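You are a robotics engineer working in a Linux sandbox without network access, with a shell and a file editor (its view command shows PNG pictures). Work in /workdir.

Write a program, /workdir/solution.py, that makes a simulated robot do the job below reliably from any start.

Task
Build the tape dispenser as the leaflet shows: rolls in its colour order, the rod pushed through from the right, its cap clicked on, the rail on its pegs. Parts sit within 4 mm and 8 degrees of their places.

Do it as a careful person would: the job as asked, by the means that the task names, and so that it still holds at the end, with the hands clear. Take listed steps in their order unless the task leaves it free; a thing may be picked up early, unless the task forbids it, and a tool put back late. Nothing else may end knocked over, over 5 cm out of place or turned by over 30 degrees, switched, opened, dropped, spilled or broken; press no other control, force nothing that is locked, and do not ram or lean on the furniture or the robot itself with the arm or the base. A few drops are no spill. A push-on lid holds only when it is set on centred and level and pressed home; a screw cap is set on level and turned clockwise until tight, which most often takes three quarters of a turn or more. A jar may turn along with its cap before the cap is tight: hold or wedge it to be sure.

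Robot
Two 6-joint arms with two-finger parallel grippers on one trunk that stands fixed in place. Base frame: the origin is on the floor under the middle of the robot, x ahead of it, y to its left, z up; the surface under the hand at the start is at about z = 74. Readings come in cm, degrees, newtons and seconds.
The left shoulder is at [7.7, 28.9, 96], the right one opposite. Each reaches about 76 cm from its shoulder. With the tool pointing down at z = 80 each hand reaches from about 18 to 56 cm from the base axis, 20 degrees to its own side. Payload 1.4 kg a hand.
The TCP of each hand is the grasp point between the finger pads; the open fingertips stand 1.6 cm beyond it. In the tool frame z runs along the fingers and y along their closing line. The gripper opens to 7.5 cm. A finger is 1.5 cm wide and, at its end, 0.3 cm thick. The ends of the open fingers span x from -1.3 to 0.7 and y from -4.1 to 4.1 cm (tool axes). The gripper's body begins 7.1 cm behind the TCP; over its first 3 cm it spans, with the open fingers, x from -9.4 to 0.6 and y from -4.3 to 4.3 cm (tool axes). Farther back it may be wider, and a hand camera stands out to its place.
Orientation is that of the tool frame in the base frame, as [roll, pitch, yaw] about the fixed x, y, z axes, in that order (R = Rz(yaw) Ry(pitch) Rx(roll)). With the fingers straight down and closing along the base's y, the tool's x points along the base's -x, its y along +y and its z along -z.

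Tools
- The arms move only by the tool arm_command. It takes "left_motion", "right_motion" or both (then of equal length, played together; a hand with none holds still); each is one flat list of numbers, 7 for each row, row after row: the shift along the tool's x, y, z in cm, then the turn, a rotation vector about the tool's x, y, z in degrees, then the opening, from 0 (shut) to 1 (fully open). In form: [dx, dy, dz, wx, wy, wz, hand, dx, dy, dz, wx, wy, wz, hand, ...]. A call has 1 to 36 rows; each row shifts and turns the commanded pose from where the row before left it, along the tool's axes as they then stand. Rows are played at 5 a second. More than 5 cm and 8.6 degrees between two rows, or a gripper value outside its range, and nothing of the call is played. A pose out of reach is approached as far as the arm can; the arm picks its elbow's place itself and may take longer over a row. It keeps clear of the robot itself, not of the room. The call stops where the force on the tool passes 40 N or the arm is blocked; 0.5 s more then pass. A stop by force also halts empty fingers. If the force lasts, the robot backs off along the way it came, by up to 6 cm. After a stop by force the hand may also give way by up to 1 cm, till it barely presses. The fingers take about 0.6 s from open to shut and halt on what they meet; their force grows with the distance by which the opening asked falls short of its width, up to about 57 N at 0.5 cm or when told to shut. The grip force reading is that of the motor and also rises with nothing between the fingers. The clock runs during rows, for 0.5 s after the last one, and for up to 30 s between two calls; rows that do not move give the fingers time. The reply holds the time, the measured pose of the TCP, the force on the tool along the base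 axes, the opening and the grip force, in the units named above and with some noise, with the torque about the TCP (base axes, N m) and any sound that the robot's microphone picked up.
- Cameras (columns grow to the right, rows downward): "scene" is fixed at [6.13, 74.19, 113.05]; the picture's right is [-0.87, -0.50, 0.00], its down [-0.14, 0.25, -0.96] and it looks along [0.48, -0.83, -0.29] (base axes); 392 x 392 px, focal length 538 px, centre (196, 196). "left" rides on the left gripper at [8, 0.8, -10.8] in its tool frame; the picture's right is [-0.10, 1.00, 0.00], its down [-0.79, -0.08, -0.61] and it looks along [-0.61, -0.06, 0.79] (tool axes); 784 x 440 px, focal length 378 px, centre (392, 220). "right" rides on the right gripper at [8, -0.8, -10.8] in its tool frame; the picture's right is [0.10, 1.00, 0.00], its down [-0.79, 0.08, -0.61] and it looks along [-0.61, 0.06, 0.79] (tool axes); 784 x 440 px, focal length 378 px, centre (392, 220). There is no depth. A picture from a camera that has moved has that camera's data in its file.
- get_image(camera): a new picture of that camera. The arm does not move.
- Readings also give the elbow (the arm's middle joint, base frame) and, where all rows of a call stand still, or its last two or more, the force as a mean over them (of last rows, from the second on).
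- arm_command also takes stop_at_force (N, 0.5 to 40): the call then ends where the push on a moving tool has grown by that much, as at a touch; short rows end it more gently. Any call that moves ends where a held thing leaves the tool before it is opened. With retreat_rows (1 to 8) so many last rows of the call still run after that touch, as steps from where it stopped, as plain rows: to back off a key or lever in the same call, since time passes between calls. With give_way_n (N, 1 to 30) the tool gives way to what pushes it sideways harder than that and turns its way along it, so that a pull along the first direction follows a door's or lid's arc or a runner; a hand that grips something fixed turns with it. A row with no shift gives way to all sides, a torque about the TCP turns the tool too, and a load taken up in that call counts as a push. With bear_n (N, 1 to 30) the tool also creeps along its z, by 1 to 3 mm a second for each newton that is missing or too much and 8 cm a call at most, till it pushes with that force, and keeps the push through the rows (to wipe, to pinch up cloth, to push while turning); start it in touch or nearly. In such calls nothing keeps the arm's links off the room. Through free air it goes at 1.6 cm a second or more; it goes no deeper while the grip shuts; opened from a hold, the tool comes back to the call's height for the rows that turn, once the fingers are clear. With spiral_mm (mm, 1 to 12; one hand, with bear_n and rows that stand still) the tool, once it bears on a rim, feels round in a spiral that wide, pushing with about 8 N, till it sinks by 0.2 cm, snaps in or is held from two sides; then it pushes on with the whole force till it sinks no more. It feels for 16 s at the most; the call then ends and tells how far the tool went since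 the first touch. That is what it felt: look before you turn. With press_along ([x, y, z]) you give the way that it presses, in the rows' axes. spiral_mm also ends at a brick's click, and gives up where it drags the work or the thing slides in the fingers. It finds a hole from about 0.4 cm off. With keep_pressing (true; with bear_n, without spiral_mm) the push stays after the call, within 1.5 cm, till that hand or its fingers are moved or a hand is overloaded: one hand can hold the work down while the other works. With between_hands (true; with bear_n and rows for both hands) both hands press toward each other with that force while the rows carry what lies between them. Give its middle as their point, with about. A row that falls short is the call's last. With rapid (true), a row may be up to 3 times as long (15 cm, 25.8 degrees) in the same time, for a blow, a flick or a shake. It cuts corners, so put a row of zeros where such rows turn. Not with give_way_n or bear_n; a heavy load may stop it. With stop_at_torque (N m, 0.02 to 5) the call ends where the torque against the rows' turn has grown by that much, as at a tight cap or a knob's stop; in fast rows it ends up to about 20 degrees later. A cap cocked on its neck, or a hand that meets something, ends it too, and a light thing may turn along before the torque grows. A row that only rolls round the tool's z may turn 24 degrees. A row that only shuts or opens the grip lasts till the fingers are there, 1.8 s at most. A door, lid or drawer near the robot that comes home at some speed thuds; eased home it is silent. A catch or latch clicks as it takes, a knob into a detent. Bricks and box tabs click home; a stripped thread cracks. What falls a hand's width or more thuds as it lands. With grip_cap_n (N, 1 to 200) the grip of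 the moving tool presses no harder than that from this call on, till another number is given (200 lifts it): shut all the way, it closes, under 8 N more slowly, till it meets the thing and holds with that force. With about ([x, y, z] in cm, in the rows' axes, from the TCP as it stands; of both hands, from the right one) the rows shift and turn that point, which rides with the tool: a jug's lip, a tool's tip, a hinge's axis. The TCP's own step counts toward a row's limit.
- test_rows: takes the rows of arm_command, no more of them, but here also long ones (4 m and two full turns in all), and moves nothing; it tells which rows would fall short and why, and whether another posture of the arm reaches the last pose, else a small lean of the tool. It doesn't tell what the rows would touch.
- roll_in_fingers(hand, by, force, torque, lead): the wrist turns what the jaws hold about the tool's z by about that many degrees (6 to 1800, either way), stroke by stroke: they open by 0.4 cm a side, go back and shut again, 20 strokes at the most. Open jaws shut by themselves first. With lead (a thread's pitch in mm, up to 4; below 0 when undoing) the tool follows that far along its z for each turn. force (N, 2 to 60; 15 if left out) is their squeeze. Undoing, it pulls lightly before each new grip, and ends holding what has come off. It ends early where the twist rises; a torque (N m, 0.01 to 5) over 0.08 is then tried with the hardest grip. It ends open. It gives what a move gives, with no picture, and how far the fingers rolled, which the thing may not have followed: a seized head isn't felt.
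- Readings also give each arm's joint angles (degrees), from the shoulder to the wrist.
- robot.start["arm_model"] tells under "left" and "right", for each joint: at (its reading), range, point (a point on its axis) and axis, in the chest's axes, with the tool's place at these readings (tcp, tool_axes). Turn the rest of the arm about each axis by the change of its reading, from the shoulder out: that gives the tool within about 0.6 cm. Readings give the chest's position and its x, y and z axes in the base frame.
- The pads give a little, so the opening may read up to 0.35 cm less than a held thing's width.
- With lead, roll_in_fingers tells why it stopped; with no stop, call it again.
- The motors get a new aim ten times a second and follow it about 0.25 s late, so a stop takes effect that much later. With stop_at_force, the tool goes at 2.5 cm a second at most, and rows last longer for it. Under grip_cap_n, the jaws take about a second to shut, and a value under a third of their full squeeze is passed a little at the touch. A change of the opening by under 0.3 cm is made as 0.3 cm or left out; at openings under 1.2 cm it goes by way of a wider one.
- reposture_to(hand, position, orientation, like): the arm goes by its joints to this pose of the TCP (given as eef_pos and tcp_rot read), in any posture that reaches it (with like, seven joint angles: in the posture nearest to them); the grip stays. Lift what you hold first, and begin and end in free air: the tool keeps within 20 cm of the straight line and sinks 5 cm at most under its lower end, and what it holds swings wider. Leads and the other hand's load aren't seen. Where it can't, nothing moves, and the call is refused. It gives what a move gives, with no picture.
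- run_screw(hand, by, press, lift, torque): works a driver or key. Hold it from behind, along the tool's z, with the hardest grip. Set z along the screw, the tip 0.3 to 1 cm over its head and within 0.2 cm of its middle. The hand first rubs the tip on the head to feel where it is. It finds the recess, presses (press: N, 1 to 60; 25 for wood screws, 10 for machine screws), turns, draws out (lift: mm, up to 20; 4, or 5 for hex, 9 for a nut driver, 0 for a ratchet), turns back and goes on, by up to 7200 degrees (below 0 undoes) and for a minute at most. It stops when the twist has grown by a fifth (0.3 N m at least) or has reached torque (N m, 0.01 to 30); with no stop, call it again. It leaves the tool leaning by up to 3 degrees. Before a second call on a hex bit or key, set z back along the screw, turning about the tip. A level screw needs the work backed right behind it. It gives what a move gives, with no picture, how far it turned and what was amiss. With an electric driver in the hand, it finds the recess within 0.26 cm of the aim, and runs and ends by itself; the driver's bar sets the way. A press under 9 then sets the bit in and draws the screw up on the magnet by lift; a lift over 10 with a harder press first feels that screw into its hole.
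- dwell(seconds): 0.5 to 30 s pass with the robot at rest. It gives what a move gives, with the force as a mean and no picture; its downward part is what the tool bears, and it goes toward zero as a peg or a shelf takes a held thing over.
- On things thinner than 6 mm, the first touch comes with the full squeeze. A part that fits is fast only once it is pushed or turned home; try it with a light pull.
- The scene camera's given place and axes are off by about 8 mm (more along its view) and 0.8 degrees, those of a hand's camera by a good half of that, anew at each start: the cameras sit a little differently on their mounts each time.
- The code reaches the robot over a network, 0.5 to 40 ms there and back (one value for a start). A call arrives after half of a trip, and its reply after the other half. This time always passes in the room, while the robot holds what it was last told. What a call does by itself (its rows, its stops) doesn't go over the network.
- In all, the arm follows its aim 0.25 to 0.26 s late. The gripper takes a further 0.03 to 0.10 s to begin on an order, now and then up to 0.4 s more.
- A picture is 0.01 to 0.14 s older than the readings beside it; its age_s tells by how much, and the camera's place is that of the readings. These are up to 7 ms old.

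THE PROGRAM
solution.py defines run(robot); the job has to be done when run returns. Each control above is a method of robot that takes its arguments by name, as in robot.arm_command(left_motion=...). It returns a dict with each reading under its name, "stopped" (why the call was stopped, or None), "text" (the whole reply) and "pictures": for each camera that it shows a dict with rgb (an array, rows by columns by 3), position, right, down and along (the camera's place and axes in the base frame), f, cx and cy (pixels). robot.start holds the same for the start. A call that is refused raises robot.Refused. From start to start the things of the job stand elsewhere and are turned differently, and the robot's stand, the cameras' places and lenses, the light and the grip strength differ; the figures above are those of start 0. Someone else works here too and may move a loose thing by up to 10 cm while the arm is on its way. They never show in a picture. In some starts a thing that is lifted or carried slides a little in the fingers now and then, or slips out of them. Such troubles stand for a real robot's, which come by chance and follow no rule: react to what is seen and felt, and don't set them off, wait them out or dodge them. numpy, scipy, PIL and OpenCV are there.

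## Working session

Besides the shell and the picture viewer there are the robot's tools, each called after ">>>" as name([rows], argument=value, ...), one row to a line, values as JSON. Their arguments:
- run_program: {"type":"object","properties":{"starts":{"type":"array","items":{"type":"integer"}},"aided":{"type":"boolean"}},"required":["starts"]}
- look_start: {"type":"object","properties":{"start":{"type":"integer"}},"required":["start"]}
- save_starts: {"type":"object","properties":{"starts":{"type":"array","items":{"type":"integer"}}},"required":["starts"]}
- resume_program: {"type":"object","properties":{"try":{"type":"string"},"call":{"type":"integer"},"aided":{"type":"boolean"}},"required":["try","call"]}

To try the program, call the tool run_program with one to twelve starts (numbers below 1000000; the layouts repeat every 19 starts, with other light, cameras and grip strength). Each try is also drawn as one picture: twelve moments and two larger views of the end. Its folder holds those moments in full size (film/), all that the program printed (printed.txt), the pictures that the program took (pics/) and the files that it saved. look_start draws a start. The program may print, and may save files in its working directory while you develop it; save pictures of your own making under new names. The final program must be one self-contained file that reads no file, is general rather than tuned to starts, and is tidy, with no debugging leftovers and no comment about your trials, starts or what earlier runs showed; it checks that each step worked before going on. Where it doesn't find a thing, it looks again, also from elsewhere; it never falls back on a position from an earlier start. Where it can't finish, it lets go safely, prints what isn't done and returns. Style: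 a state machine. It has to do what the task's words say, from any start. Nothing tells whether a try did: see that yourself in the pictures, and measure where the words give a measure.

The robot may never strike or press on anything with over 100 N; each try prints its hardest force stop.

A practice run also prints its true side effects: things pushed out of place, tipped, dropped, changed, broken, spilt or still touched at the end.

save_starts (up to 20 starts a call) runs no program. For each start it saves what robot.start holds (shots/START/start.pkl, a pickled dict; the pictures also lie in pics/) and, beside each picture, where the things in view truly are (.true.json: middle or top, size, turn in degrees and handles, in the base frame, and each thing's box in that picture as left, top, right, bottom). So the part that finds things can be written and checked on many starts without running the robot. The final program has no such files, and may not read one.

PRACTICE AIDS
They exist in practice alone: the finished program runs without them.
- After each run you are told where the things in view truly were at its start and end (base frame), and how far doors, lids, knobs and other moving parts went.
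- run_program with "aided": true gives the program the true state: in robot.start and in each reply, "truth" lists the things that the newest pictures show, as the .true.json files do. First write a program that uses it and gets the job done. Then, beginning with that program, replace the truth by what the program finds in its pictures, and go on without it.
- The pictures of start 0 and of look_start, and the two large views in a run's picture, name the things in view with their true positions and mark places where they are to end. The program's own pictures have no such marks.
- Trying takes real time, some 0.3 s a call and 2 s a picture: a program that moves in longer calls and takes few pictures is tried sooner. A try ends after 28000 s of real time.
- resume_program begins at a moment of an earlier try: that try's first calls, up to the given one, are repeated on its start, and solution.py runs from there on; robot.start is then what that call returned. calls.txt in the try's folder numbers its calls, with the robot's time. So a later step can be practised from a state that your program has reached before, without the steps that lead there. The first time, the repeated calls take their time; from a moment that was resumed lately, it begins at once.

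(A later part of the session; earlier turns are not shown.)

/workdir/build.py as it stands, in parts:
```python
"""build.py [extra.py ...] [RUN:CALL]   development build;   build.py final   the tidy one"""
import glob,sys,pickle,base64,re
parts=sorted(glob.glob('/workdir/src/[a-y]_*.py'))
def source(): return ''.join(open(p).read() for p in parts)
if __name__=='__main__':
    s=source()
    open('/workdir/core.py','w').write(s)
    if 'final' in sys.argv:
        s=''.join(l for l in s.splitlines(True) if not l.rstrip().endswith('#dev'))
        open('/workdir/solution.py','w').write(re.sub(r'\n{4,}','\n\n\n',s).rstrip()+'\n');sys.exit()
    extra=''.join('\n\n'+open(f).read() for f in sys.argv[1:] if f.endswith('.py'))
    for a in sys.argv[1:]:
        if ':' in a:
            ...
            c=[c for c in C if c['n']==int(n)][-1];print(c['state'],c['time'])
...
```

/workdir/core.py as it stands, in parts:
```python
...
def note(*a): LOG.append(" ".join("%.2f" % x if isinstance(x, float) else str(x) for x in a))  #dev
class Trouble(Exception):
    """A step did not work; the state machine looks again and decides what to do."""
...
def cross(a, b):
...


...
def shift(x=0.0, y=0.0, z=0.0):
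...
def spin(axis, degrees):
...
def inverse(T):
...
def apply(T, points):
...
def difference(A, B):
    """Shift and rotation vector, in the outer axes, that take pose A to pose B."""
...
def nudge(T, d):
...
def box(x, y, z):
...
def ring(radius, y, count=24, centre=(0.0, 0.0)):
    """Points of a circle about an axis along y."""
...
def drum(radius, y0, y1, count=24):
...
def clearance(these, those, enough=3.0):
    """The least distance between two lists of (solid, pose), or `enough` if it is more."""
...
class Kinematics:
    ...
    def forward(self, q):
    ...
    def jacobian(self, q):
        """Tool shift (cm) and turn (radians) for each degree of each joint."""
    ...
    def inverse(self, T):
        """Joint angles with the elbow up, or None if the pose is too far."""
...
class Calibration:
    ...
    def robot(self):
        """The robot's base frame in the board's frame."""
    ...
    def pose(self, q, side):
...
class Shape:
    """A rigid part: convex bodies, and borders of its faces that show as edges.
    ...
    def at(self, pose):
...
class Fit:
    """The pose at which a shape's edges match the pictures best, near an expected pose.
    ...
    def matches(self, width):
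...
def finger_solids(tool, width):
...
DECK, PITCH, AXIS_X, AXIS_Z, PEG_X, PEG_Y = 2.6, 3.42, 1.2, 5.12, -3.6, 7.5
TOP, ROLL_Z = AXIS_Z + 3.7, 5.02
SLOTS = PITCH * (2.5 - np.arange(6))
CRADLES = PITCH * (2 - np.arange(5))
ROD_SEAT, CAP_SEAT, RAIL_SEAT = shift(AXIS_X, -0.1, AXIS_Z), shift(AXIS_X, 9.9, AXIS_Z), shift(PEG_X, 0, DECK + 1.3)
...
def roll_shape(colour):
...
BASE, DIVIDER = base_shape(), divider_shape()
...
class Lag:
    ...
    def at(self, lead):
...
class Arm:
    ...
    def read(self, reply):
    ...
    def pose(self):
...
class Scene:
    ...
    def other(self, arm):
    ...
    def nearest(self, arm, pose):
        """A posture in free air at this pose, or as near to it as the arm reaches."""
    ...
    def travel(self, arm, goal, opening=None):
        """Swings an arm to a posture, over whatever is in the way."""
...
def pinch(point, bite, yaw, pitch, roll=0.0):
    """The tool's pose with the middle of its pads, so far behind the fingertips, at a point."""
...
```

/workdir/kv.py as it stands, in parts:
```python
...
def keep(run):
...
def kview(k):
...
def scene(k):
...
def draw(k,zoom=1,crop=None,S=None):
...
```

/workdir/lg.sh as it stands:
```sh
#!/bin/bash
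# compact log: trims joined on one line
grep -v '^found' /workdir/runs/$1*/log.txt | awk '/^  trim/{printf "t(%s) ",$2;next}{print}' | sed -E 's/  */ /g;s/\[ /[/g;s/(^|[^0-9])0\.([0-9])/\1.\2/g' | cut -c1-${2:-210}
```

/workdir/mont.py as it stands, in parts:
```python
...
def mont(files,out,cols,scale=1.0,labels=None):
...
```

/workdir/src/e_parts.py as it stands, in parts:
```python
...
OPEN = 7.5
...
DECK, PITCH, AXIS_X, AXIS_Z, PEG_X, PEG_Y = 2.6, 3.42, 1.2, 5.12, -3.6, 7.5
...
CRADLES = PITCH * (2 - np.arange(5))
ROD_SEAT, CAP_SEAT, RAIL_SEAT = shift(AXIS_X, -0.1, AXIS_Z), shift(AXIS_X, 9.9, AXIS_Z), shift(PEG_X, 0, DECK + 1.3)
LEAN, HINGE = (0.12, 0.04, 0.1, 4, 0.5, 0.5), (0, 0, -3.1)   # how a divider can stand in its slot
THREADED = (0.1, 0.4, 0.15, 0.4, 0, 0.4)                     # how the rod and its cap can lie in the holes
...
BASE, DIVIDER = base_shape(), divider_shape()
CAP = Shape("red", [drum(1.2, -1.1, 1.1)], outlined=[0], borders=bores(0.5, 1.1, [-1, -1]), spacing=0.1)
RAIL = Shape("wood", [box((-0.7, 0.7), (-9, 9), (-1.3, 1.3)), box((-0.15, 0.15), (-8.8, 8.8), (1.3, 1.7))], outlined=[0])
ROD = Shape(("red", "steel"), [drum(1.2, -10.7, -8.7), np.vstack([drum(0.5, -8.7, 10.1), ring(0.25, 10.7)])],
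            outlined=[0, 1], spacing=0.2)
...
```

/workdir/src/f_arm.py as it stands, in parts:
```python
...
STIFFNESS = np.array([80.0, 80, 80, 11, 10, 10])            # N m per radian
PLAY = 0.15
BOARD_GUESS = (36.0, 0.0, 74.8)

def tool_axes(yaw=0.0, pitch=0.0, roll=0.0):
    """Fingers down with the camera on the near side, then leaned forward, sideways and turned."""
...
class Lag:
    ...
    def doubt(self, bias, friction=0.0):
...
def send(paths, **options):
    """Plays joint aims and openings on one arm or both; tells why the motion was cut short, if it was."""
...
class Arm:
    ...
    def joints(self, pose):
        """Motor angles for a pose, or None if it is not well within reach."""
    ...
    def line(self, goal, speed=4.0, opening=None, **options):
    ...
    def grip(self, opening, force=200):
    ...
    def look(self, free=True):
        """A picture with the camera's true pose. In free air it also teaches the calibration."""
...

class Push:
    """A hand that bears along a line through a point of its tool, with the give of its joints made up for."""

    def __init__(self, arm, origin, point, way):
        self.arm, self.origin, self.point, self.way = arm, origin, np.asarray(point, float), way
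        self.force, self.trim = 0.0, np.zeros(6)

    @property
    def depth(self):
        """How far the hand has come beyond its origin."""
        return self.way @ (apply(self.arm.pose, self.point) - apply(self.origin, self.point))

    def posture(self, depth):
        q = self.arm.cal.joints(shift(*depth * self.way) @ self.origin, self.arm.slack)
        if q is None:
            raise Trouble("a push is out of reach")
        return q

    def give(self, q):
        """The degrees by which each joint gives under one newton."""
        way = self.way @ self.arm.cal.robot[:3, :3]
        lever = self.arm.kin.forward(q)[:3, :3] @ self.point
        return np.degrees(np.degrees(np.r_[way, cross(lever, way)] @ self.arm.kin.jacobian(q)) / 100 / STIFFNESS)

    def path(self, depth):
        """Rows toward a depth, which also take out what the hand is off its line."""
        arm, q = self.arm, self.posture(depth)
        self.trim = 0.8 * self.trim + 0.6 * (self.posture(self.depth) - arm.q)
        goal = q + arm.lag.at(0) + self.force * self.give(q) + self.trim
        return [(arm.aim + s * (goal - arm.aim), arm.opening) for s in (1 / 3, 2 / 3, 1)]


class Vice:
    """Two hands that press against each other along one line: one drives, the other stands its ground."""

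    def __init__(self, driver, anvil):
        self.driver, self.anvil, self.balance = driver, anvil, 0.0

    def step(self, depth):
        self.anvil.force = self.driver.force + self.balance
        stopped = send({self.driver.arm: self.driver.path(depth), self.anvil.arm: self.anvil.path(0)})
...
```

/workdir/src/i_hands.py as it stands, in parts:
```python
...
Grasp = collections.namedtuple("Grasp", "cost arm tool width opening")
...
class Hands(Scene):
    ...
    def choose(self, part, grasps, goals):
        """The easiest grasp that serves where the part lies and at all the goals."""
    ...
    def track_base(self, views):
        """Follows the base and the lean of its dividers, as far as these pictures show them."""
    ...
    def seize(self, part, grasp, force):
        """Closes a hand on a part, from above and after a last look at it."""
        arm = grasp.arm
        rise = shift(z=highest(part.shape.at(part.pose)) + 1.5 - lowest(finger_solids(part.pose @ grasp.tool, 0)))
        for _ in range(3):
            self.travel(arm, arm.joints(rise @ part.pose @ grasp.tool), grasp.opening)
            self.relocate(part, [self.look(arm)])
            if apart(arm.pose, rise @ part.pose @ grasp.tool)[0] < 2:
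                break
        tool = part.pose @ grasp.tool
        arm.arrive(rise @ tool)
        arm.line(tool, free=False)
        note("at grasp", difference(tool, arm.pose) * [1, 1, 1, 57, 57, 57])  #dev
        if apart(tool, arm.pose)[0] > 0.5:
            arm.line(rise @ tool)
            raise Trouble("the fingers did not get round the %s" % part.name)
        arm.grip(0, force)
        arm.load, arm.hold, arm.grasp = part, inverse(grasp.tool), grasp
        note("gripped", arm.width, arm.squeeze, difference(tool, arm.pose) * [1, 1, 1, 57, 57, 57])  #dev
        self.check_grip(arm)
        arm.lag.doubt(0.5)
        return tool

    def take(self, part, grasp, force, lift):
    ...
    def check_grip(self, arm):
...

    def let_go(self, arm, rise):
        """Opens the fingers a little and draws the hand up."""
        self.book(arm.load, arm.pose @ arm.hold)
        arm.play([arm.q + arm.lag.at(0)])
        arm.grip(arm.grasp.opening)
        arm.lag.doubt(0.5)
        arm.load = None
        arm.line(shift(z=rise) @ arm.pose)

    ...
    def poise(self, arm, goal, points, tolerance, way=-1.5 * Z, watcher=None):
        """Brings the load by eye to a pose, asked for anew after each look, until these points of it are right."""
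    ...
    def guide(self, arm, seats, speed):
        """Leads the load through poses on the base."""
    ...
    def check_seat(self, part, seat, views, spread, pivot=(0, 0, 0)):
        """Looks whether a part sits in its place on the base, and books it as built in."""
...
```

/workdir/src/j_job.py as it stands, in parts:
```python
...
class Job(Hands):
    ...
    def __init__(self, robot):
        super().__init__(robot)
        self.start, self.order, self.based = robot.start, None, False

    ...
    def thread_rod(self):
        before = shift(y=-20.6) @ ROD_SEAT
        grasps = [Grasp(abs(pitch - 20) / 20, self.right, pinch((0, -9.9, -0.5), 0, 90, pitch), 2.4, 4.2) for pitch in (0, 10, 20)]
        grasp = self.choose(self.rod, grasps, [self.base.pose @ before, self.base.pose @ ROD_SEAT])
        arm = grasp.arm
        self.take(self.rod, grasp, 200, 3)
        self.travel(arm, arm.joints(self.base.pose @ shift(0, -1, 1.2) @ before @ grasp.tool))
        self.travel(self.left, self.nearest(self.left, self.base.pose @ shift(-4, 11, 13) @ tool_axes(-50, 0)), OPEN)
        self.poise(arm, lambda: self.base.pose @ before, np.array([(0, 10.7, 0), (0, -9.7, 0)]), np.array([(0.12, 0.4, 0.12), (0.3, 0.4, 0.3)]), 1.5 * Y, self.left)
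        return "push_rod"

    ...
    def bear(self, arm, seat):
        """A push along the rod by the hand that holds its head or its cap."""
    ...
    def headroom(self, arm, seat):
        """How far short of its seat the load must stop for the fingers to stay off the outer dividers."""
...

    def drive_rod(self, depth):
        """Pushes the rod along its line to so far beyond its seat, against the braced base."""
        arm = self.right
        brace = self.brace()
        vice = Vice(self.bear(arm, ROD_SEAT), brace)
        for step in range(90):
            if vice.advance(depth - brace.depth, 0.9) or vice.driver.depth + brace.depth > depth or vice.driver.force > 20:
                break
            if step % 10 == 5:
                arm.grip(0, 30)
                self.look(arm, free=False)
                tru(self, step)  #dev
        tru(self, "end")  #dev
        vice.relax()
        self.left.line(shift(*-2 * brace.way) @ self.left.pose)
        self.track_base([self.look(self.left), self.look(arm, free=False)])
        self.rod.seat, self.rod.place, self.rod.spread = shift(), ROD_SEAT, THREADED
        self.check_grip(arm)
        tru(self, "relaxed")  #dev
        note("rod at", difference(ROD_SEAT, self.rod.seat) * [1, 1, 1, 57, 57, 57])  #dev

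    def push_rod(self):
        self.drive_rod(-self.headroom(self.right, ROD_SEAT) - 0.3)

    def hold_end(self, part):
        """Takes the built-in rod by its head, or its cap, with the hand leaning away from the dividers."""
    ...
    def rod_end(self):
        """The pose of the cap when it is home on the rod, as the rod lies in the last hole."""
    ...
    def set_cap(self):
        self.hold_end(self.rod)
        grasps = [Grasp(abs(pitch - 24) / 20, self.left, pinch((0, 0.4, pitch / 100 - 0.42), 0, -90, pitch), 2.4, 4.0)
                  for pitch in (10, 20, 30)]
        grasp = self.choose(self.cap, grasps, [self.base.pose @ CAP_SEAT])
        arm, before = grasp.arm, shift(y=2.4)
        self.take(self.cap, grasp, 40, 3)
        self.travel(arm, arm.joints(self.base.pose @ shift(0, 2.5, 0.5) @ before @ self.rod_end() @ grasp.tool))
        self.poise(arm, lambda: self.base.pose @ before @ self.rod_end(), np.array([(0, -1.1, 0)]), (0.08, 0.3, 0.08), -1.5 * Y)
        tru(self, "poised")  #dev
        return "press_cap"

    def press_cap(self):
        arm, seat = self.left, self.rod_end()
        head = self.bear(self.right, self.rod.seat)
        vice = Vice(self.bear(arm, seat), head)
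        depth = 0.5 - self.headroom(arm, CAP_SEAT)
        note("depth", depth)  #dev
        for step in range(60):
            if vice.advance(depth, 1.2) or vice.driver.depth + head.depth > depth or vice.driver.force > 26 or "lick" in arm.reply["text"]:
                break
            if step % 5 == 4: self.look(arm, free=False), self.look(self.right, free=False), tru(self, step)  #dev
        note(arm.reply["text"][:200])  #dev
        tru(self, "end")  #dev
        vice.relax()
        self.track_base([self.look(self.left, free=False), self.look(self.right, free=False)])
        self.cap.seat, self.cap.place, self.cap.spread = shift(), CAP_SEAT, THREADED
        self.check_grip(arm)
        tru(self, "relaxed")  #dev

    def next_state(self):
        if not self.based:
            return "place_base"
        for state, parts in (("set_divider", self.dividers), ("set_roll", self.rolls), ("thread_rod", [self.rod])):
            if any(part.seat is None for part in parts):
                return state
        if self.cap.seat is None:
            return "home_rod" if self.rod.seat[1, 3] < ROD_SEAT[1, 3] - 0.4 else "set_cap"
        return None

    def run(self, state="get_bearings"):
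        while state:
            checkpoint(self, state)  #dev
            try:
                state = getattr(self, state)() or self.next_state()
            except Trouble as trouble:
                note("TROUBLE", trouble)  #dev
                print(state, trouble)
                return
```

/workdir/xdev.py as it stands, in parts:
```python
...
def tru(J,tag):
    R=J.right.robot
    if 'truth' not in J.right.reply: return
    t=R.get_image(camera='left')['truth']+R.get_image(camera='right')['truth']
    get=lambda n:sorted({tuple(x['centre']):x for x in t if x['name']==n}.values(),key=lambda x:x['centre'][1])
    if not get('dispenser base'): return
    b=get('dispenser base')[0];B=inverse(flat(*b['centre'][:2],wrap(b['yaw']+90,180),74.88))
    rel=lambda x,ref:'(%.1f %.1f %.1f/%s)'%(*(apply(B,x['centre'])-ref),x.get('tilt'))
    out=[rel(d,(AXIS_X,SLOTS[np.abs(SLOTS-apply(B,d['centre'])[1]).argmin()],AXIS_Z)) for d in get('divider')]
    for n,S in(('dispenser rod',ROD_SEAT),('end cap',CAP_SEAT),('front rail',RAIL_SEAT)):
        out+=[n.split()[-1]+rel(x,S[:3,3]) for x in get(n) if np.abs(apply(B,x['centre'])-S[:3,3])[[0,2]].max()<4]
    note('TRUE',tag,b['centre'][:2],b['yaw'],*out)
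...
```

View /workdir/v/a.png

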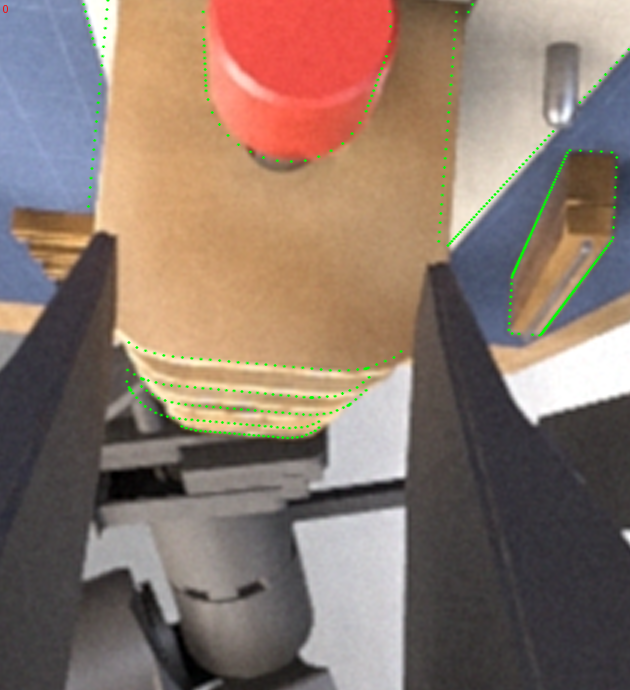

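```bash
cd /workdir && cat > t42.py <<'E'
from fake import *
bodies=[b for y in SLOTS for a in(-5,5) for b in DIVIDER.at(shift(AXIS_X,y,AXIS_Z-3.1)@spin(X,a)@shift(z=3.1))]+[b for y in CRADLES for b in roll_shape('pink').at(shift(AXIS_X,y,ROLL_Z))]
for z in (0.2,0.5):
  for pitch in (0,5,10,15,20):
    print(z,pitch,*['%.2f'%clearance(finger_solids(RAIL_SEAT@pinch((0,y,z),0,-90,pitch),2.0),bodies) for y in np.arange(-1.6,1.7,0.4)])
E
python3 t42.py; grep -n "head\|rod" dims.py | head
```

```text
0.2 0 -0.11 -0.07 -0.02 0.03 0.07 -0.13 -0.13 -0.08 -0.14
0.2 5 -0.09 -0.03 0.03 0.09 -0.14 -0.17 -0.11 -0.16 -0.12
0.2 10 -0.06 0.01 0.09 -0.16 -0.22 -0.15 -0.18 -0.17 -0.10
0.2 15 -0.01 0.07 -0.20 -0.28 -0.20 -0.22 -0.23 -0.15 -0.06
0.2 20 0.04 -0.25 -0.33 -0.27 -0.28 -0.30 -0.21 -0.11 -0.01
0.5 0 0.00 0.05 0.10 0.14 0.19 -0.04 -0.01 0.03 -0.02
0.5 5 0.02 0.08 0.14 0.20 -0.06 -0.06 0.00 -0.07 -0.01
0.5 10 0.05 0.12 0.20 -0.09 -0.11 -0.04 -0.13 -0.06 0.01
0.5 15 0.09 0.17 -0.12 -0.15 -0.10 -0.15 -0.13 -0.04 0.04
0.5 20 0.14 -0.15 -0.20 -0.17 -0.18 -0.21 -0.11 -0.01 0.09
```

```bash
cd /workdir && python3 - <<'E'
p='src/e_parts.py';s=open(p).read()
s=s.replace("shift(AXIS_X, -0.1, AXIS_Z), shift(AXIS_X, 9.9, AXIS_Z)","shift(AXIS_X, -0.3, AXIS_Z), shift(AXIS_X, 9.95, AXIS_Z)")
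s=s.replace('''[drum(1.2, -10.7, -8.7), np.vstack([drum(0.5, -8.7, 10.1), ring(0.25, 10.7)])],''','''[np.vstack([ring(1.08, -10.7), drum(1.2, -10.58, -8.55)]),
                               np.vstack([drum(0.5, -8.55, 10.1), ring(0.25, 10.7)])],''')
open(p,'w').write(s)
E
python3 build.py xdev.py >/dev/null; cat > t43.py <<'E'
from kv import *
K=keep('025')
log=[l.strip()[:110] for l in open(glob.glob('runs/025*')[0]+'/log.txt') if l.startswith(('look','reloc','hold'))];print(*log,sep='\n')
k=K[0];v=kview(k);S=scene(k)
for end in (-8.8,-8.7,-8.6,-8.5,-8.4):
  for ch in (0.001,0.12,0.2):
    sh=Shape(("red","steel"),[np.vstack([ring(1.2-ch,-10.7),drum(1.2,-10.7+ch,end)]),np.vstack([drum(0.5,end,10.1),ring(0.25,10.7)])],outlined=[0,1],spacing=0.1)
    f=Fit(sh,S.rod.pose,(0.3,0.4,0.02,0.1,0,1),[v]);print(end,ch,f.pose[:3,3],round(f.support,3),f.count,round(f.matches(0.7)[1].sum(),1))
E
python3 t43.py
```

```text
look 0 right True [ 0.05 -0.    0.16] 493.20
relocate rod [ 0.02 -0.09  0.07 -0.32 -0.    0.  ] 1.00 82
look 1 right True [-0.03  0.01  0.01] 504.20
look 2 left True [-0.12  0.1  -0.13] 508.10
hold [-0.03  0.15 -0.03  0.49  0.    0.22] 0.81 200 [0.02 0.09 0.07 0.33 0.   0.09]
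look 3 right True [-0.03 -0.01  0.03] 510.80
look 4 left True [-0.1   0.07 -0.12] 508.10
hold [ 0.    0.02 -0.01  0.06 -0.   -0.01] 0.80 200 [0.02 0.09 0.07 0.22 0.   0.09]
-8.8 0.001 [ 12.5  -26.62   1.44] 0.981 481 368.8
-8.8 0.12 [ 12.5  -26.75   1.44] 0.927 481 364.7
-8.8 0.2 [ 12.5  -26.82   1.44] 0.923 481 363.4
-8.7 0.001 [ 12.5  -26.63   1.44] 0.99 481 389.7
-8.7 0.12 [ 12.5  -26.74   1.44] 0.981 480 368.8
-8.7 0.2 [ 12.5  -26.82   1.44] 0.931 480 365.3
-8.6 0.001 [ 12.5  -26.64   1.43] 0.992 481 386.5
-8.6 0.12 [ 12.5  -26.74   1.44] 0.99 480 389.5
-8.6 0.2 [ 12.5  -26.81   1.45] 0.985 480 372.3
-8.5 0.001 [ 12.5  -26.64   1.43] 0.979 481 375.6
-8.5 0.12 [ 12.5  -26.75   1.43] 0.992 480 388.8
-8.5 0.2 [ 12.5  -26.82   1.44] 0.99 480 392.8
-8.4 0.001 [ 12.5  -26.64   1.43] 0.969 481 373.7
-8.4 0.12 [ 12.5  -26.75   1.43] 0.981 480 377.5
-8.4 0.2 [ 12.5  -26.82   1.43] 0.992 480 385.5
```

```bash
cd /workdir && python3 - <<'E'
p='src/e_parts.py';s=open(p).read()
s=s.replace("ring(1.08, -10.7), drum(1.2, -10.58, -8.55)","ring(1.05, -10.7), drum(1.2, -10.55, -8.52)").replace("drum(0.5, -8.55, 10.1)","drum(0.5, -8.52, 10.1)")
s=s.replace('''CAP = Shape("red", [drum(1.2, -1.1, 1.1)], outlined''','''CAP = Shape("red", [np.vstack([drum(1.2, -1.1, 0.95), ring(1.05, 1.1)])], outlined''')
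open(p,'w').write(s)

p='src/f_arm.py';s=open(p).read()
s=s.replace('''PLAY = 0.15
''','''FLEX = 0.022                                                 # cm for each newton that the motors do not see
PLAY = 0.15
''')
a=s.index('class Push:')
s=s[:a]+'''class Push:
    """A hand that bears along a line through a point of its tool, with the give of its joints made up for."""

    def __init__(self, arm, origin, point, way):
        self.arm, self.origin, self.point, self.way = arm, origin, np.asarray(point, float), way
        self.force, self.trim = 0.0, np.zeros(6)

    @property
    def depth(self):
        """How far the hand has come beyond its origin."""
        return self.way @ (apply(self.arm.pose, self.point) - apply(self.origin, self.point)) - FLEX * self.force

    def posture(self, depth):
        q = self.arm.cal.joints(shift(*(depth + FLEX * self.force) * self.way) @ self.origin, self.arm.slack)
        if q is None:
            raise Trouble("a push is out of reach")
        return q

    def give(self, q):
        """The degrees by which each joint gives under one newton."""
        way = self.way @ self.arm.cal.robot[:3, :3]
        lever = self.arm.kin.forward(q)[:3, :3] @ self.point
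        return np.degrees(np.degrees(np.r_[way, cross(lever, way)] @ self.arm.kin.jacobian(q)) / 100 / STIFFNESS)

    def path(self, depth):
        """Rows toward a depth, which also take out what the hand is off its line."""
        arm, q = self.arm, self.posture(depth)
        self.trim = 0.8 * self.trim + 0.6 * (self.posture(self.depth) - arm.q)
        goal = q + arm.lag.at(0) + self.force * self.give(q) + self.trim
        return [(arm.aim + s * (goal - arm.aim), arm.opening) for s in (1 / 3, 2 / 3, 1)]


class Vice:
    """Two hands that press against each other along one line: one drives, the other stands its ground."""

    def __init__(self, driver, anvil):
        self.driver, self.anvil, self.balance, self.snapped = driver, anvil, 0.0, False

    @property
    def closed(self):
        return self.driver.depth + self.anvil.depth

    def step(self, depth):
        self.anvil.force = self.driver.force + self.balance
        stopped = send({self.driver.arm: self.driver.path(depth), self.anvil.arm: self.anvil.path(0)})
        self.balance = np.clip(self.balance - 1.6 * self.anvil.depth, *(4 + self.driver.force / 4) * np.array([-1, 1]))
        self.snapped |= any(sound in self.driver.arm.reply["text"] for sound in ("snap", "click"))
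        note("  vice %.1f %.1f  %.2f %.2f" % (self.driver.force, self.balance, self.driver.depth, self.anvil.depth), *[(difference(shift(*p.depth * p.way) @ p.origin, p.arm.pose) * [1, 1, 1, 57, 57, 57])[[0, 2, 3, 5]] for p in (self.driver, self.anvil)], self.driver.arm.reply[self.driver.arm.hand + "_wrist_force"], "SNAP" * self.snapped)  #dev
        return stopped

    def close(self, depth, rate, most):
        """Presses on to a depth or a snap. The force grows by up to that rate while the hand falls behind."""
        for step in range(100):
            before = self.driver.depth
            if self.step(min(before + 0.8, depth + 0.3 - self.anvil.depth)):
                self.driver.force = 0.0
                break
            if self.closed > depth or self.snapped or self.driver.force > most:
                break
            self.driver.force = max(self.driver.force + rate * max(1 - (self.driver.depth - before) / 0.6, -1.5), 0)
            if step % 6 == 5: tru(self.driver.arm, step)  #dev
        note("pressed %d steps %.1f N short %.2f" % (step, self.driver.force, depth - self.closed), self.snapped)  #dev
        tru(self.driver.arm, "end")  #dev
        self.relax()

    def relax(self):
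        depth, force, balance = self.driver.depth, self.driver.force, self.balance
        for share in np.linspace(1, 0, int(force / 3) + 2)[1:]:
            self.driver.force, self.balance = share * force, share * balance
            self.step(depth)
        for arm in (self.driver.arm, self.anvil.arm):
            arm.lag.doubt(0.5)


'''
open(p,'w').write(s)

p='xdev.py';s=open(p).read()
s=s.replace('''    R=J.right.robot
    if 'truth' not in J.right.reply: return''','''    a=getattr(J,'right',J);R=a.robot
    if 'truth' not in a.reply: return''')
open(p,'w').write(s)

p='src/i_hands.py';s=open(p).read()
s=s.replace('''        arm.grip(0, force)
        arm.load, arm.hold, arm.grasp = part, inverse(grasp.tool), grasp
''','''        miss = difference(np.eye(4), inverse(tool) @ arm.pose) * [1, 0, 1, 0, 1, 0]
        arm.grip(0, force)
        arm.load, arm.hold, arm.grasp = part, inverse(grasp.tool @ nudge(np.eye(4), miss)), grasp
''')
s=s.replace('''    def let_go(self, arm, rise):''','''    def let_go(self, arm, rise, opening=None):''').replace("arm.grip(arm.grasp.opening)","arm.grip(opening or arm.grasp.opening)")
open(p,'w').write(s)

p='src/j_job.py';s=open(p).read()
s=s.replace("self.start, self.order, self.based = robot.start, None, False","self.start, self.order, self.based, self.clicked = robot.start, None, False, False")
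s=s.replace("pinch((0, -9.9, -0.5), 0, 90, pitch)","pinch((0, -9.8, -0.5), 0, 90, pitch)")
a=s.index('    def drive_rod');b=s.index('    def push_rod')
s=s[:a]+'''    def drive_rod(self, depth):
        """Pushes the rod along its line to so far beyond its seat, against the braced base."""
        arm, brace = self.right, self.brace()
        Vice(self.bear(arm, shift(z=0.05) @ ROD_SEAT @ shift(y=-9.7) @ spin(X, -0.3) @ shift(y=9.7)), brace).close(depth, 1.0, 20)
        self.left.line(shift(*-2 * brace.way) @ self.left.pose)
        self.track_base([self.look(self.left), self.look(arm, free=False)])
        self.rod.seat, self.rod.place, self.rod.spread = shift(), ROD_SEAT, THREADED
        self.check_grip(arm)
        tru(self, "relaxed")  #dev
        note("rod at", difference(ROD_SEAT, self.rod.seat) * [1, 1, 1, 57, 57, 57])  #dev

'''+s[b:]
a=s.index('        tru(self, "poised")');b=s.index('    def run(self')
s=s[:a]+'''        tru(self, "poised")  #dev
        self.press_cap(self.rod_end(), -self.headroom(arm, CAP_SEAT), 14)

    def press_cap(self, seat, depth, most):
        vice = Vice(self.bear(self.left, seat), self.bear(self.right, self.rod.seat))
        vice.close(depth, 1.4, most)
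        self.track_base([self.look(arm, free=False) for arm in self.arms])
        self.cap.seat, self.cap.place, self.cap.spread, self.clicked = shift(), CAP_SEAT, THREADED, vice.snapped
        for arm in self.arms:
            self.check_grip(arm)
        tru(self, "relaxed")  #dev

    def click_cap(self):
        self.hold_end(self.rod)
        self.hold_end(self.cap)
        self.press_cap(self.rod_end(), 1.5, 32)
        if not self.clicked:
            raise Trouble("the cap does not click")

    def set_rail(self):
        for arm in self.arms:
            if arm.load:
                self.let_go(arm, 4)
        tru(self, "free")  #dev
        grasps = [Grasp(pitch / 30, arm, pinch((0, -y * arm.side, 0.5), 0, -90 * arm.side, pitch), 1.4, 3.0)
                  for arm in self.arms for pitch, y in ((5, 0.5), (15, 1.25))]
        grasp = self.choose(self.rail, grasps, [self.base.pose @ RAIL_SEAT])
        arm, watcher, over = grasp.arm, self.other(grasp.arm), shift(z=1.9) @ RAIL_SEAT
        self.take(self.rail, grasp, 40, 2.5)
        self.travel(arm, arm.joints(self.base.pose @ shift(-1.5, 0, 1) @ over @ grasp.tool))
        self.travel(watcher, self.nearest(watcher, self.base.pose @ shift(-6, 12 * watcher.side, 10) @ tool_axes(-50 * watcher.side, 0)), OPEN)
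        self.poise(arm, lambda: self.base.pose @ over, box((0,), (-PEG_Y, PEG_Y), (-1.3,)), (0.08, 0.08, 0.25), watcher=watcher)
        tru(self, "poised")  #dev
        self.guide(arm, [shift(z=-0.2) @ RAIL_SEAT], 2)
        tru(self, "down")  #dev
        self.let_go(arm, 4, 2.0)
        self.check_seat(self.rail, RAIL_SEAT, [self.look(arm), self.look(watcher)], (0.15, 0.15, 0.5, 3, 2, 1))
        tru(self, "free")  #dev

    def next_state(self):
        if not self.based:
            return "place_base"
        for state, parts in (("set_divider", self.dividers), ("set_roll", self.rolls), ("thread_rod", [self.rod])):
            if any(part.seat is None for part in parts):
                return state
        if self.cap.seat is None:
            return "home_rod" if self.rod.seat[1, 3] < ROD_SEAT[1, 3] - 0.4 else "set_cap"
        if not self.clicked:
            return "click_cap"
        return "set_rail" if self.rail.seat is None else None

'''+s[b:]
open(p,'w').write(s)
E
python3 build.py xdev.py 025:259
```

```text
push_rod 510.8
```

>>> resume_program(try="025_start11", call=259, aided=true)

```text
start 11: the program ran to its end; ended at 732 s after 211 calls; force stops 0; side effects: none; picture: runs/035_start11/film.png
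truly, at the start (base frame, cm): dispenser base middle [38.6, 6.0, 76.8], turned -90.0 degrees; divider middle [41.3, 43.0, 78.5], turned -90.0 degrees; divider middle [41.3, 39.0, 78.5], turned -90.0 degrees; divider middle [41.3, 35.0, 78.5], turned -90.0 degrees; divider middle [41.3, 31.0, 78.5], turned -90.0 degrees; divider middle [41.3, 27.0, 78.5], turned -90.0 degrees; divider middle [41.3, 23.0, 78.5], turned -90.0 degrees; washi tape middle [27.7, -22.7, 77.2], turned -180.0 degrees; washi tape middle [27.7, -33.9, 77.2], turned -180.0 degrees; washi tape middle [27.8, -11.5, 77.2], turned -180.0 degrees; washi tape middle [27.7, -28.3, 77.2], turned -180.0 degrees; washi tape middle [27.8, -17.1, 77.2], turned -180.0 degrees; dispenser rod middle [45.7, -22.2, 76.2], turned -91.0 degrees; front rail middle [23.0, 17.5, 76.3], turned -81.0 degrees; end cap middle [28.3, 27.0, 76.2], turned -90.0 degrees; blue project board middle [33.3, 4.5, 75.1], turned -90.0 degrees
truly, at the end (base frame, cm): dispenser base middle [32.6, 3.0, 76.8], turned -90.0 degrees; divider middle [33.9, 11.5, 80.0], turned 90.0 degrees; divider middle [33.8, 8.1, 80.0], turned 90.0 degrees; divider middle [33.8, 4.7, 80.0], turned 90.0 degrees; divider middle [33.9, 1.4, 80.0], turned -90.0 degrees; divider middle [33.8, -1.9, 80.0], turned -90.0 degrees; divider middle [33.8, -5.5, 80.0], turned -90.0 degrees; washi tape middle [33.8, 9.8, 79.8], turned 180.0 degrees; washi tape middle [33.8, 6.5, 79.8], turned 0.0 degrees; washi tape middle [33.8, 3.2, 79.8], turned 180.0 degrees; washi tape middle [33.8, -0.2, 79.8], turned 180.0 degrees; washi tape middle [33.8, -3.6, 79.8], turned 180.0 degrees; dispenser rod middle [33.9, 2.7, 79.8], turned 180.0 degrees; front rail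 middle [29.0, 3.0, 79.0], turned -90.0 degrees; end cap middle [34.0, 13.0, 79.8], turned 178.0 degrees; blue project board middle [33.3, 4.5, 75.1], turned -90.0 degrees
```

```bash
cd /workdir && ./lg.sh 035 200 | grep -v '^ vice'
```

```text
== push_rod call 259 t 511.00
look 0 left True [-.1 -.05 .02] 518.00
track [-.02 .08 .01] .91 45 -4.4/.77 .6/.97 3.0/.93 5.1/.84 3.0/.80 5.0/.96
braced [.04 -.35 -.06 .07 -.07 .05]
TRUE 5 [32.6, 3.0] -90.00 (-.0 .5 .0/8) (-.0 .2 .0/3) (-.1 .0 .0/1) (-.1 -.2 .0/5) (-.1 -.2 .0/5) (-.0 .2 .0/5) rod(-.1 -18.2 .0/90)
TRUE 11 [32.6, 3.0] -90.00 (-.0 .6 .0/9) (-.0 .3 .0/4) (-.1 .0 .0/0) (-.1 -.2 .0/5) (-.1 -.2 .0/5) (-.0 .2 .0/5) rod(-.0 -17.9 .0/90)
TRUE 17 [32.6, 3.0] -90.00 (-.0 .6 .1/9) (-.1 .3 .0/5) (-.1 .0 .0/1) (-.1 -.2 .0/4) (-.1 -.2 .0/5) (-.0 .2 .0/5) rod(-.1 -14.6 .1/90)
TRUE 23 [32.6, 3.0] -90.00 (-.0 .6 .2/9) (-.0 .3 .0/5) (-.1 .1 .0/1) (-.1 -.2 .0/3) (-.1 -.2 .0/5) (-.0 .2 .0/5) rod(-.0 -9.9 .1/90)
TRUE 29 [32.6, 3.0] -90.00 (-.0 .7 .3/10) (-.0 .3 .1/5) (-.1 .2 .1/3) (-.1 .1 .1/3) (-.1 .1 .0/0) (-.0 .2 .0/5) rod(-.1 -6.7 .2/90)
TRUE 35 [32.6, 3.0] -90.00 (.1 .7 .3/10) (.1 .3 .1/6) (-.1 .2 .1/4) (-.1 .2 .1/3) (-.0 .3 .1/5) (-.0 .2 .0/5) rod(-.0 -4.1 .1/90)
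TRUE 41 [32.6, 3.0] -90.00 (-.1 .4 .1/5) (-.0 .3 .1/5) (-.2 .3 .2/5) (-.2 .2 .2/5) (.1 .6 .5/11) (-.0 .3 .0/8) rod(-.1 -1.6 .2/89)
pressed 44 steps 11.3 N short -.02 False
TRUE end [32.6, 3.0] -90.00 (-.0 .4 .1/5) (-.0 .3 .1/5) (-.1 .3 .2/5) (-.1 .2 .3/4) (.1 .6 .5/11) (-.0 .5 .1/10) rod(-.0 -1.5 .2/89)
look 1 left True [-.1 .02 -.1 ] 579.90
look 2 right True [-.05 -.07 .01] 578.60
track [.09 .11 -.44] .78 147 -6.0/.92 -2.0/.74 -4.5/1.00 -9.2/1.00 2.2/.93 3.6/.98
TRUE relaxed [32.6, 3.0] -90.00 (-.0 .4 .0/5) (-.0 .2 .0/3) (-.1 .1 .1/3) (-.1 .1 .2/2) (.1 .5 .5/9) (-.0 .3 .1/7) rod(-.0 -1.6 .1/88)
rod at [-.03 -1.58 -.27 -.97 -.12 .45]
== home_rod call 334 t 579.90
look 3 right True [-.03 .01 .03] 586.10
track [-.11 -.01 .73] .86 97 .0/.00 -1.4/.79 .5/.59 .0/.00 -.6/.25 .2/.17
relocate rod [-.08 -.42 .01 .04 -0. -.25] 1.00 57
at grasp [-.05 .01 .08 .1 .32 -.12]
gripped 2.28 38.40 [-.14 -.05 -.14 .13 .02 -.18]
braced [.27 -.3 .14 .13 -.26 .35]
TRUE 5 [32.6, 3.0] -90.00 (-.1 .1 .0/0) (-.0 .1 .0/2) (-.0 .1 .0/0) (-.0 .1 .0/0) (.1 .5 .2/9) (-.0 .2 .0/5) rod(-.0 -1.6 .0/90)
pressed 10 steps 7.2 N short -.20 False
TRUE end [32.6, 3.0] -90.00 (.1 .7 .4/10) (.2 .4 .3/7) (.2 .3 .2/6) (.1 .2 .1/4) (.1 .5 .2/10) (-.0 .2 .0/5) rod(.1 .5 .2/91)
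look 4 left True [-.06 .01 -.07] 610.90
look 5 right True [-0. -.06 .01] 609.60
track [.08 -.28 -.66] .92 172 -5.4/.83 -12.6/.79 -5.2/1.00 -5.5/1.00 -2.6/1.00 .7/1.00
TRUE relaxed [32.6, 3.0] -90.00 (-.0 .6 .3/9) (-.0 .3 .0/5) (-.0 .2 .0/4) (-.0 -.0 .0/0) (-.0 .3 .0/6) (-.0 .2 .0/6) rod(-.0 .4 .0/91)
rod at [.03 .33 -.03 -.68 .24 .24]
== set_cap call 366 t 610.90
chose cap left .20 .20
look 6 left True [-.08 -.04 -.04] 618.50
relocate cap [-0. 0. -.01 0. 0. 1.16] .93 90
at grasp [-.11 -.09 -.03 -.17 .1 -.13]
gripped 2.31 39.60 [.08 -.08 -.08 -.15 -.36 -.36]
lifted 2.31 [-.11 -.04 .15 -.06 -.07 -.07] [1.0, -.3, -3.3]
look 7 left True [-.04 .04 -.01] 628.50
hold [.01 .1 .18 -.29 -0. .27] .79 53 [.03 .07 .15 3.83 0. 1.53]
track [-.09 -.04 .5 ] 1.00 24 -6.4/1.00 .0/.00 .0/.00 -6.1/1.00 -.0/.83 1.4/1.00
poise [.22 2.76 .53]
t(.24) look 8 left True [-.02 .05 -.05] 631.00
hold [.01 .03 .01 -.4 .01 -.04] .81 54 [.03 .08 .15 3.88 0. 1.51]
track [-.1 -.04 .44] .98 46 -6.4/1.00 .0/.00 .0/.00 -6.1/1.00 .0/.00 1.9/1.00
poise [.18 .1 -.04]
t(1.40) t(1.34) t(.78) look 9 left True [-.03 .04 -.04] 638.20
hold [-.02 -.01 .01 1.24 -.01 .56] .79 53 [.03 .08 .15 3.89 0. 1.53]
track [.01 .01 .04] .98 46 -6.5/.96 .0/.00 .0/.00 -6.0/1.00 .0/.00 1.7/1.00
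poise [-.06 -.05 .02]
TRUE poised [32.6, 3.0] -90.00 (-.0 .6 .2/9) (-.0 .3 .0/5) (-.0 .2 .0/3) (-.0 -.0 .0/0) (.1 .3 .0/6) (-.0 .2 .0/6) rod(.1 .4 -.1/91) cap(-.1 2.5 -.2/88)
pressed 2 steps .4 N short -.17 False
TRUE end [32.6, 3.0] -90.00 (-.0 .5 .2/7) (-.0 .3 .0/5) (-.0 .2 .0/3) (-.0 -.0 .0/0) (-.0 .3 .0/5) (-.0 .1 .0/3) rod(-.0 .3 .0/91) cap(-.1 1.0 -.2/90)
look 10 left True [-.01 .04 -.04] 643.00
look 11 right True [-.04 -.03 .03] 643.00
track [0. .01 .15] .89 163 -.9/.85 -7.1/1.00 -.2/.50 -5.0/1.00 5.3/.70 2.0/1.00
TRUE relaxed [32.6, 3.0] -90.00 (-.0 .5 .2/7) (-.0 .3 .0/5) (-.0 .2 .0/3) (-.0 -.0 .0/0) (-.0 .3 .0/5) (-.0 .1 .0/3) rod(-.0 .3 -.1/91) cap(-.1 1.0 -.2/90)
== click_cap call 392 t 643.00
look 12 left True [-.07 -.06 .05] 648.80
track [.01 -.09 .01] .94 93 -2.4/1.00 .7/.57 -2.3/.00 .8/.76 -1.0/.00 .0/.00
relocate cap [.03 .38 .07 -.11 0. -.07] .58 116
at grasp [.01 0. -.07 -.19 .18 .26]
gripped 2.24 39.70 [-.02 .05 -.23 .12 .12 .14]
TRUE 5 [32.6, 3.0] -90.00 (-.0 .2 .0/4) (-.0 .3 .0/5) (-.0 .2 .0/3) (-.0 -.0 .0/0) (-.0 -.0 .0/0) (-.0 -.2 .0/5) rod(.1 -.1 -.1/91) cap(.1 .4 -.3/100)
pressed 11 steps 12.7 N short 2.09 True
TRUE end [32.6, 3.0] -90.00 (-.0 .2 .0/4) (-.0 .3 .0/5) (-.0 .2 .0/3) (-.0 -.0 .0/0) (-.0 -.0 .0/0) (.1 -.2 .0/4) rod(.1 .0 -.1/91) cap(.1 .1 -.3/95)
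look 13 left True [.02 .13 .07] 674.00
look 14 right True [-.04 -.09 .03] 674.00
track [-.02 .1 .08] .89 196 2.2/.98 -6.1/.96 .0/.00 .0/.00 .0/.00 .0/.00
TRUE relaxed [32.6, 3.0] -90.00 (-.0 .2 .0/4) (-.0 .3 .0/5) (-.0 .2 .0/3) (-.0 -.0 .0/0) (-.0 -.0 .0/0) (.1 -.2 .0/1) rod(.1 .1 -.1/91) cap(.2 .1 -.3/93)
== set_rail call 425 t 674.00
TRUE free [32.6, 3.0] -90.00 (-.0 .1 .0/0) (-.0 .2 .0/4) (-.0 .1 .0/2) (-.0 -.0 .0/0) (-.0 -.0 .0/0) (.1 -.1 .0/0) rod(.1 .1 -.2/90) cap(.1 .1 -.2/90)
chose rail left .17 .17
look 15 left True [-.17 .05 -.17] 691.30
relocate rail [-.01 .03 0. 0. 0. -.09] .98 107
at grasp [.01 -.04 .04 -.1 .15 .13]
gripped 1.33 35.60 [-.07 0. -.03 .06 .38 .22]
lifted 1.33 [.03 .09 -.02 .32 .22 -.06] [.2, .0, -3.2]
look 16 left True [-.17 -.08 -.2 ] 702.90
look 17 right True [-.03 0. -.02] 705.70
hold [-0. -.1 .01 -1.24 .5 .27] 1.00 62 [.05 .32 .22 1.66 .94 .3 ]
track [-.1 .12 -.18] .76 68 .0/.00 -.2/.99 -3.8/.94 .4/.73 -2.1/.77 .5/.90
poise [-.94 -.03 .87 -1.12 -.03 .63]
t(2.65) t(1.18) t(.35) look 18 left True [-.01 .09 -.19] 713.00
look 19 right True [-.03 .02 -.03] 705.70
hold [.04 -.03 .1 .53 -.45 .12] 1.00 62 [.06 .33 .22 1.63 .96 .31]
track [.12 .15 .08] .61 66 .0/.00 2.7/.98 -.7/.77 -2.3/.78 -.7/.75 1.4/.93
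poise [.11 .02 .03 .07 .02 .12]
t(1.65) t(1.55) t(.93) t(1.40) look 20 left True [-.01 .1 -.18] 722.70
look 21 right True [-.03 .05 -.04] 705.70
hold [-.03 0. .02 .18 .26 -.39] 1.00 60 [.06 .33 .22 1.73 .99 .33]
track [.01 -2.04 .09] .50 90 .0/.00 1.2/.95 -2.4/.78 -2.3/.80 -.8/.77 1.5/.93
poise [-.13 .04 -.03 -.11 .04 .03]
t(.83) look 22 left True [-.04 .06 -.18] 725.40
look 23 right True [-.04 .05 -.04] 705.70
hold [0. .01 .02 -.15 -.32 -.08] .92 60 [.06 .33 .23 2.07 .98 .4 ]
track [.01 -2.04 .11] .49 86 .0/.00 2.5/.99 -4.2/.79 -2.4/.81 -.7/.70 1.5/.87
poise [-.08 -.09 -.08 -.04 -.09 -.09]
TRUE poised [32.6, 3.0] -90.00 (-.0 .1 .0/0) (-.0 .2 .0/4) (-.0 .1 .0/2) (-.0 -.0 .0/0) (-.0 -.0 .0/0) (.1 -.1 .0/0) rod(.1 .0 -.2/90) cap(.1 .1 -.2/90) rail(-.0 -.1 1.9/0)
guided [-.07 -.06 .29 -.2 -.08 .01] None
TRUE down [32.6, 3.0] -90.00 (-.0 .1 .0/0) (-.0 .2 .0/4) (-.0 .1 .0/2) (-.0 -.0 .0/0) (-.0 -.0 .0/0) (.1 -.1 .0/0) rod(.1 .0 -.2/90) cap(.1 .1 -.2/90) rail(-.0 .0 .2/0)
look 24 left True [-.03 -.01 -.2 ] 731.40
look 25 right True [-.02 .06 -.04] 705.70
track [0. -2.04 .14] .47 96 .0/.00 3.1/.92 -.3/.76 -2.0/.90 .1/.63 1.7/.83
seated rail [-.14 -.01 .1 -.73 .64 .29] .97 87
TRUE free [32.6, 3.0] -90.00 (-.0 .1 .0/0) (-.0 .2 .0/3) (.1 .1 .0/2) (-.0 -.0 .0/0) (-.0 -.0 .0/0) (.1 -.1 .0/0) rod(.1 .0 -.2/90) cap(.2 .1 -.2/90) rail(-.0 .0 .2/0)
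== end call 470 t 731.40
```

```bash
cd /workdir && python3 - <<'E'
from kv import *
K=keep('035')
mont([draw(K[i]) for i in (22,23,24,25)],'v/a.png',2,1,[22,23,24,25])
E
```

```text
(no output)
```

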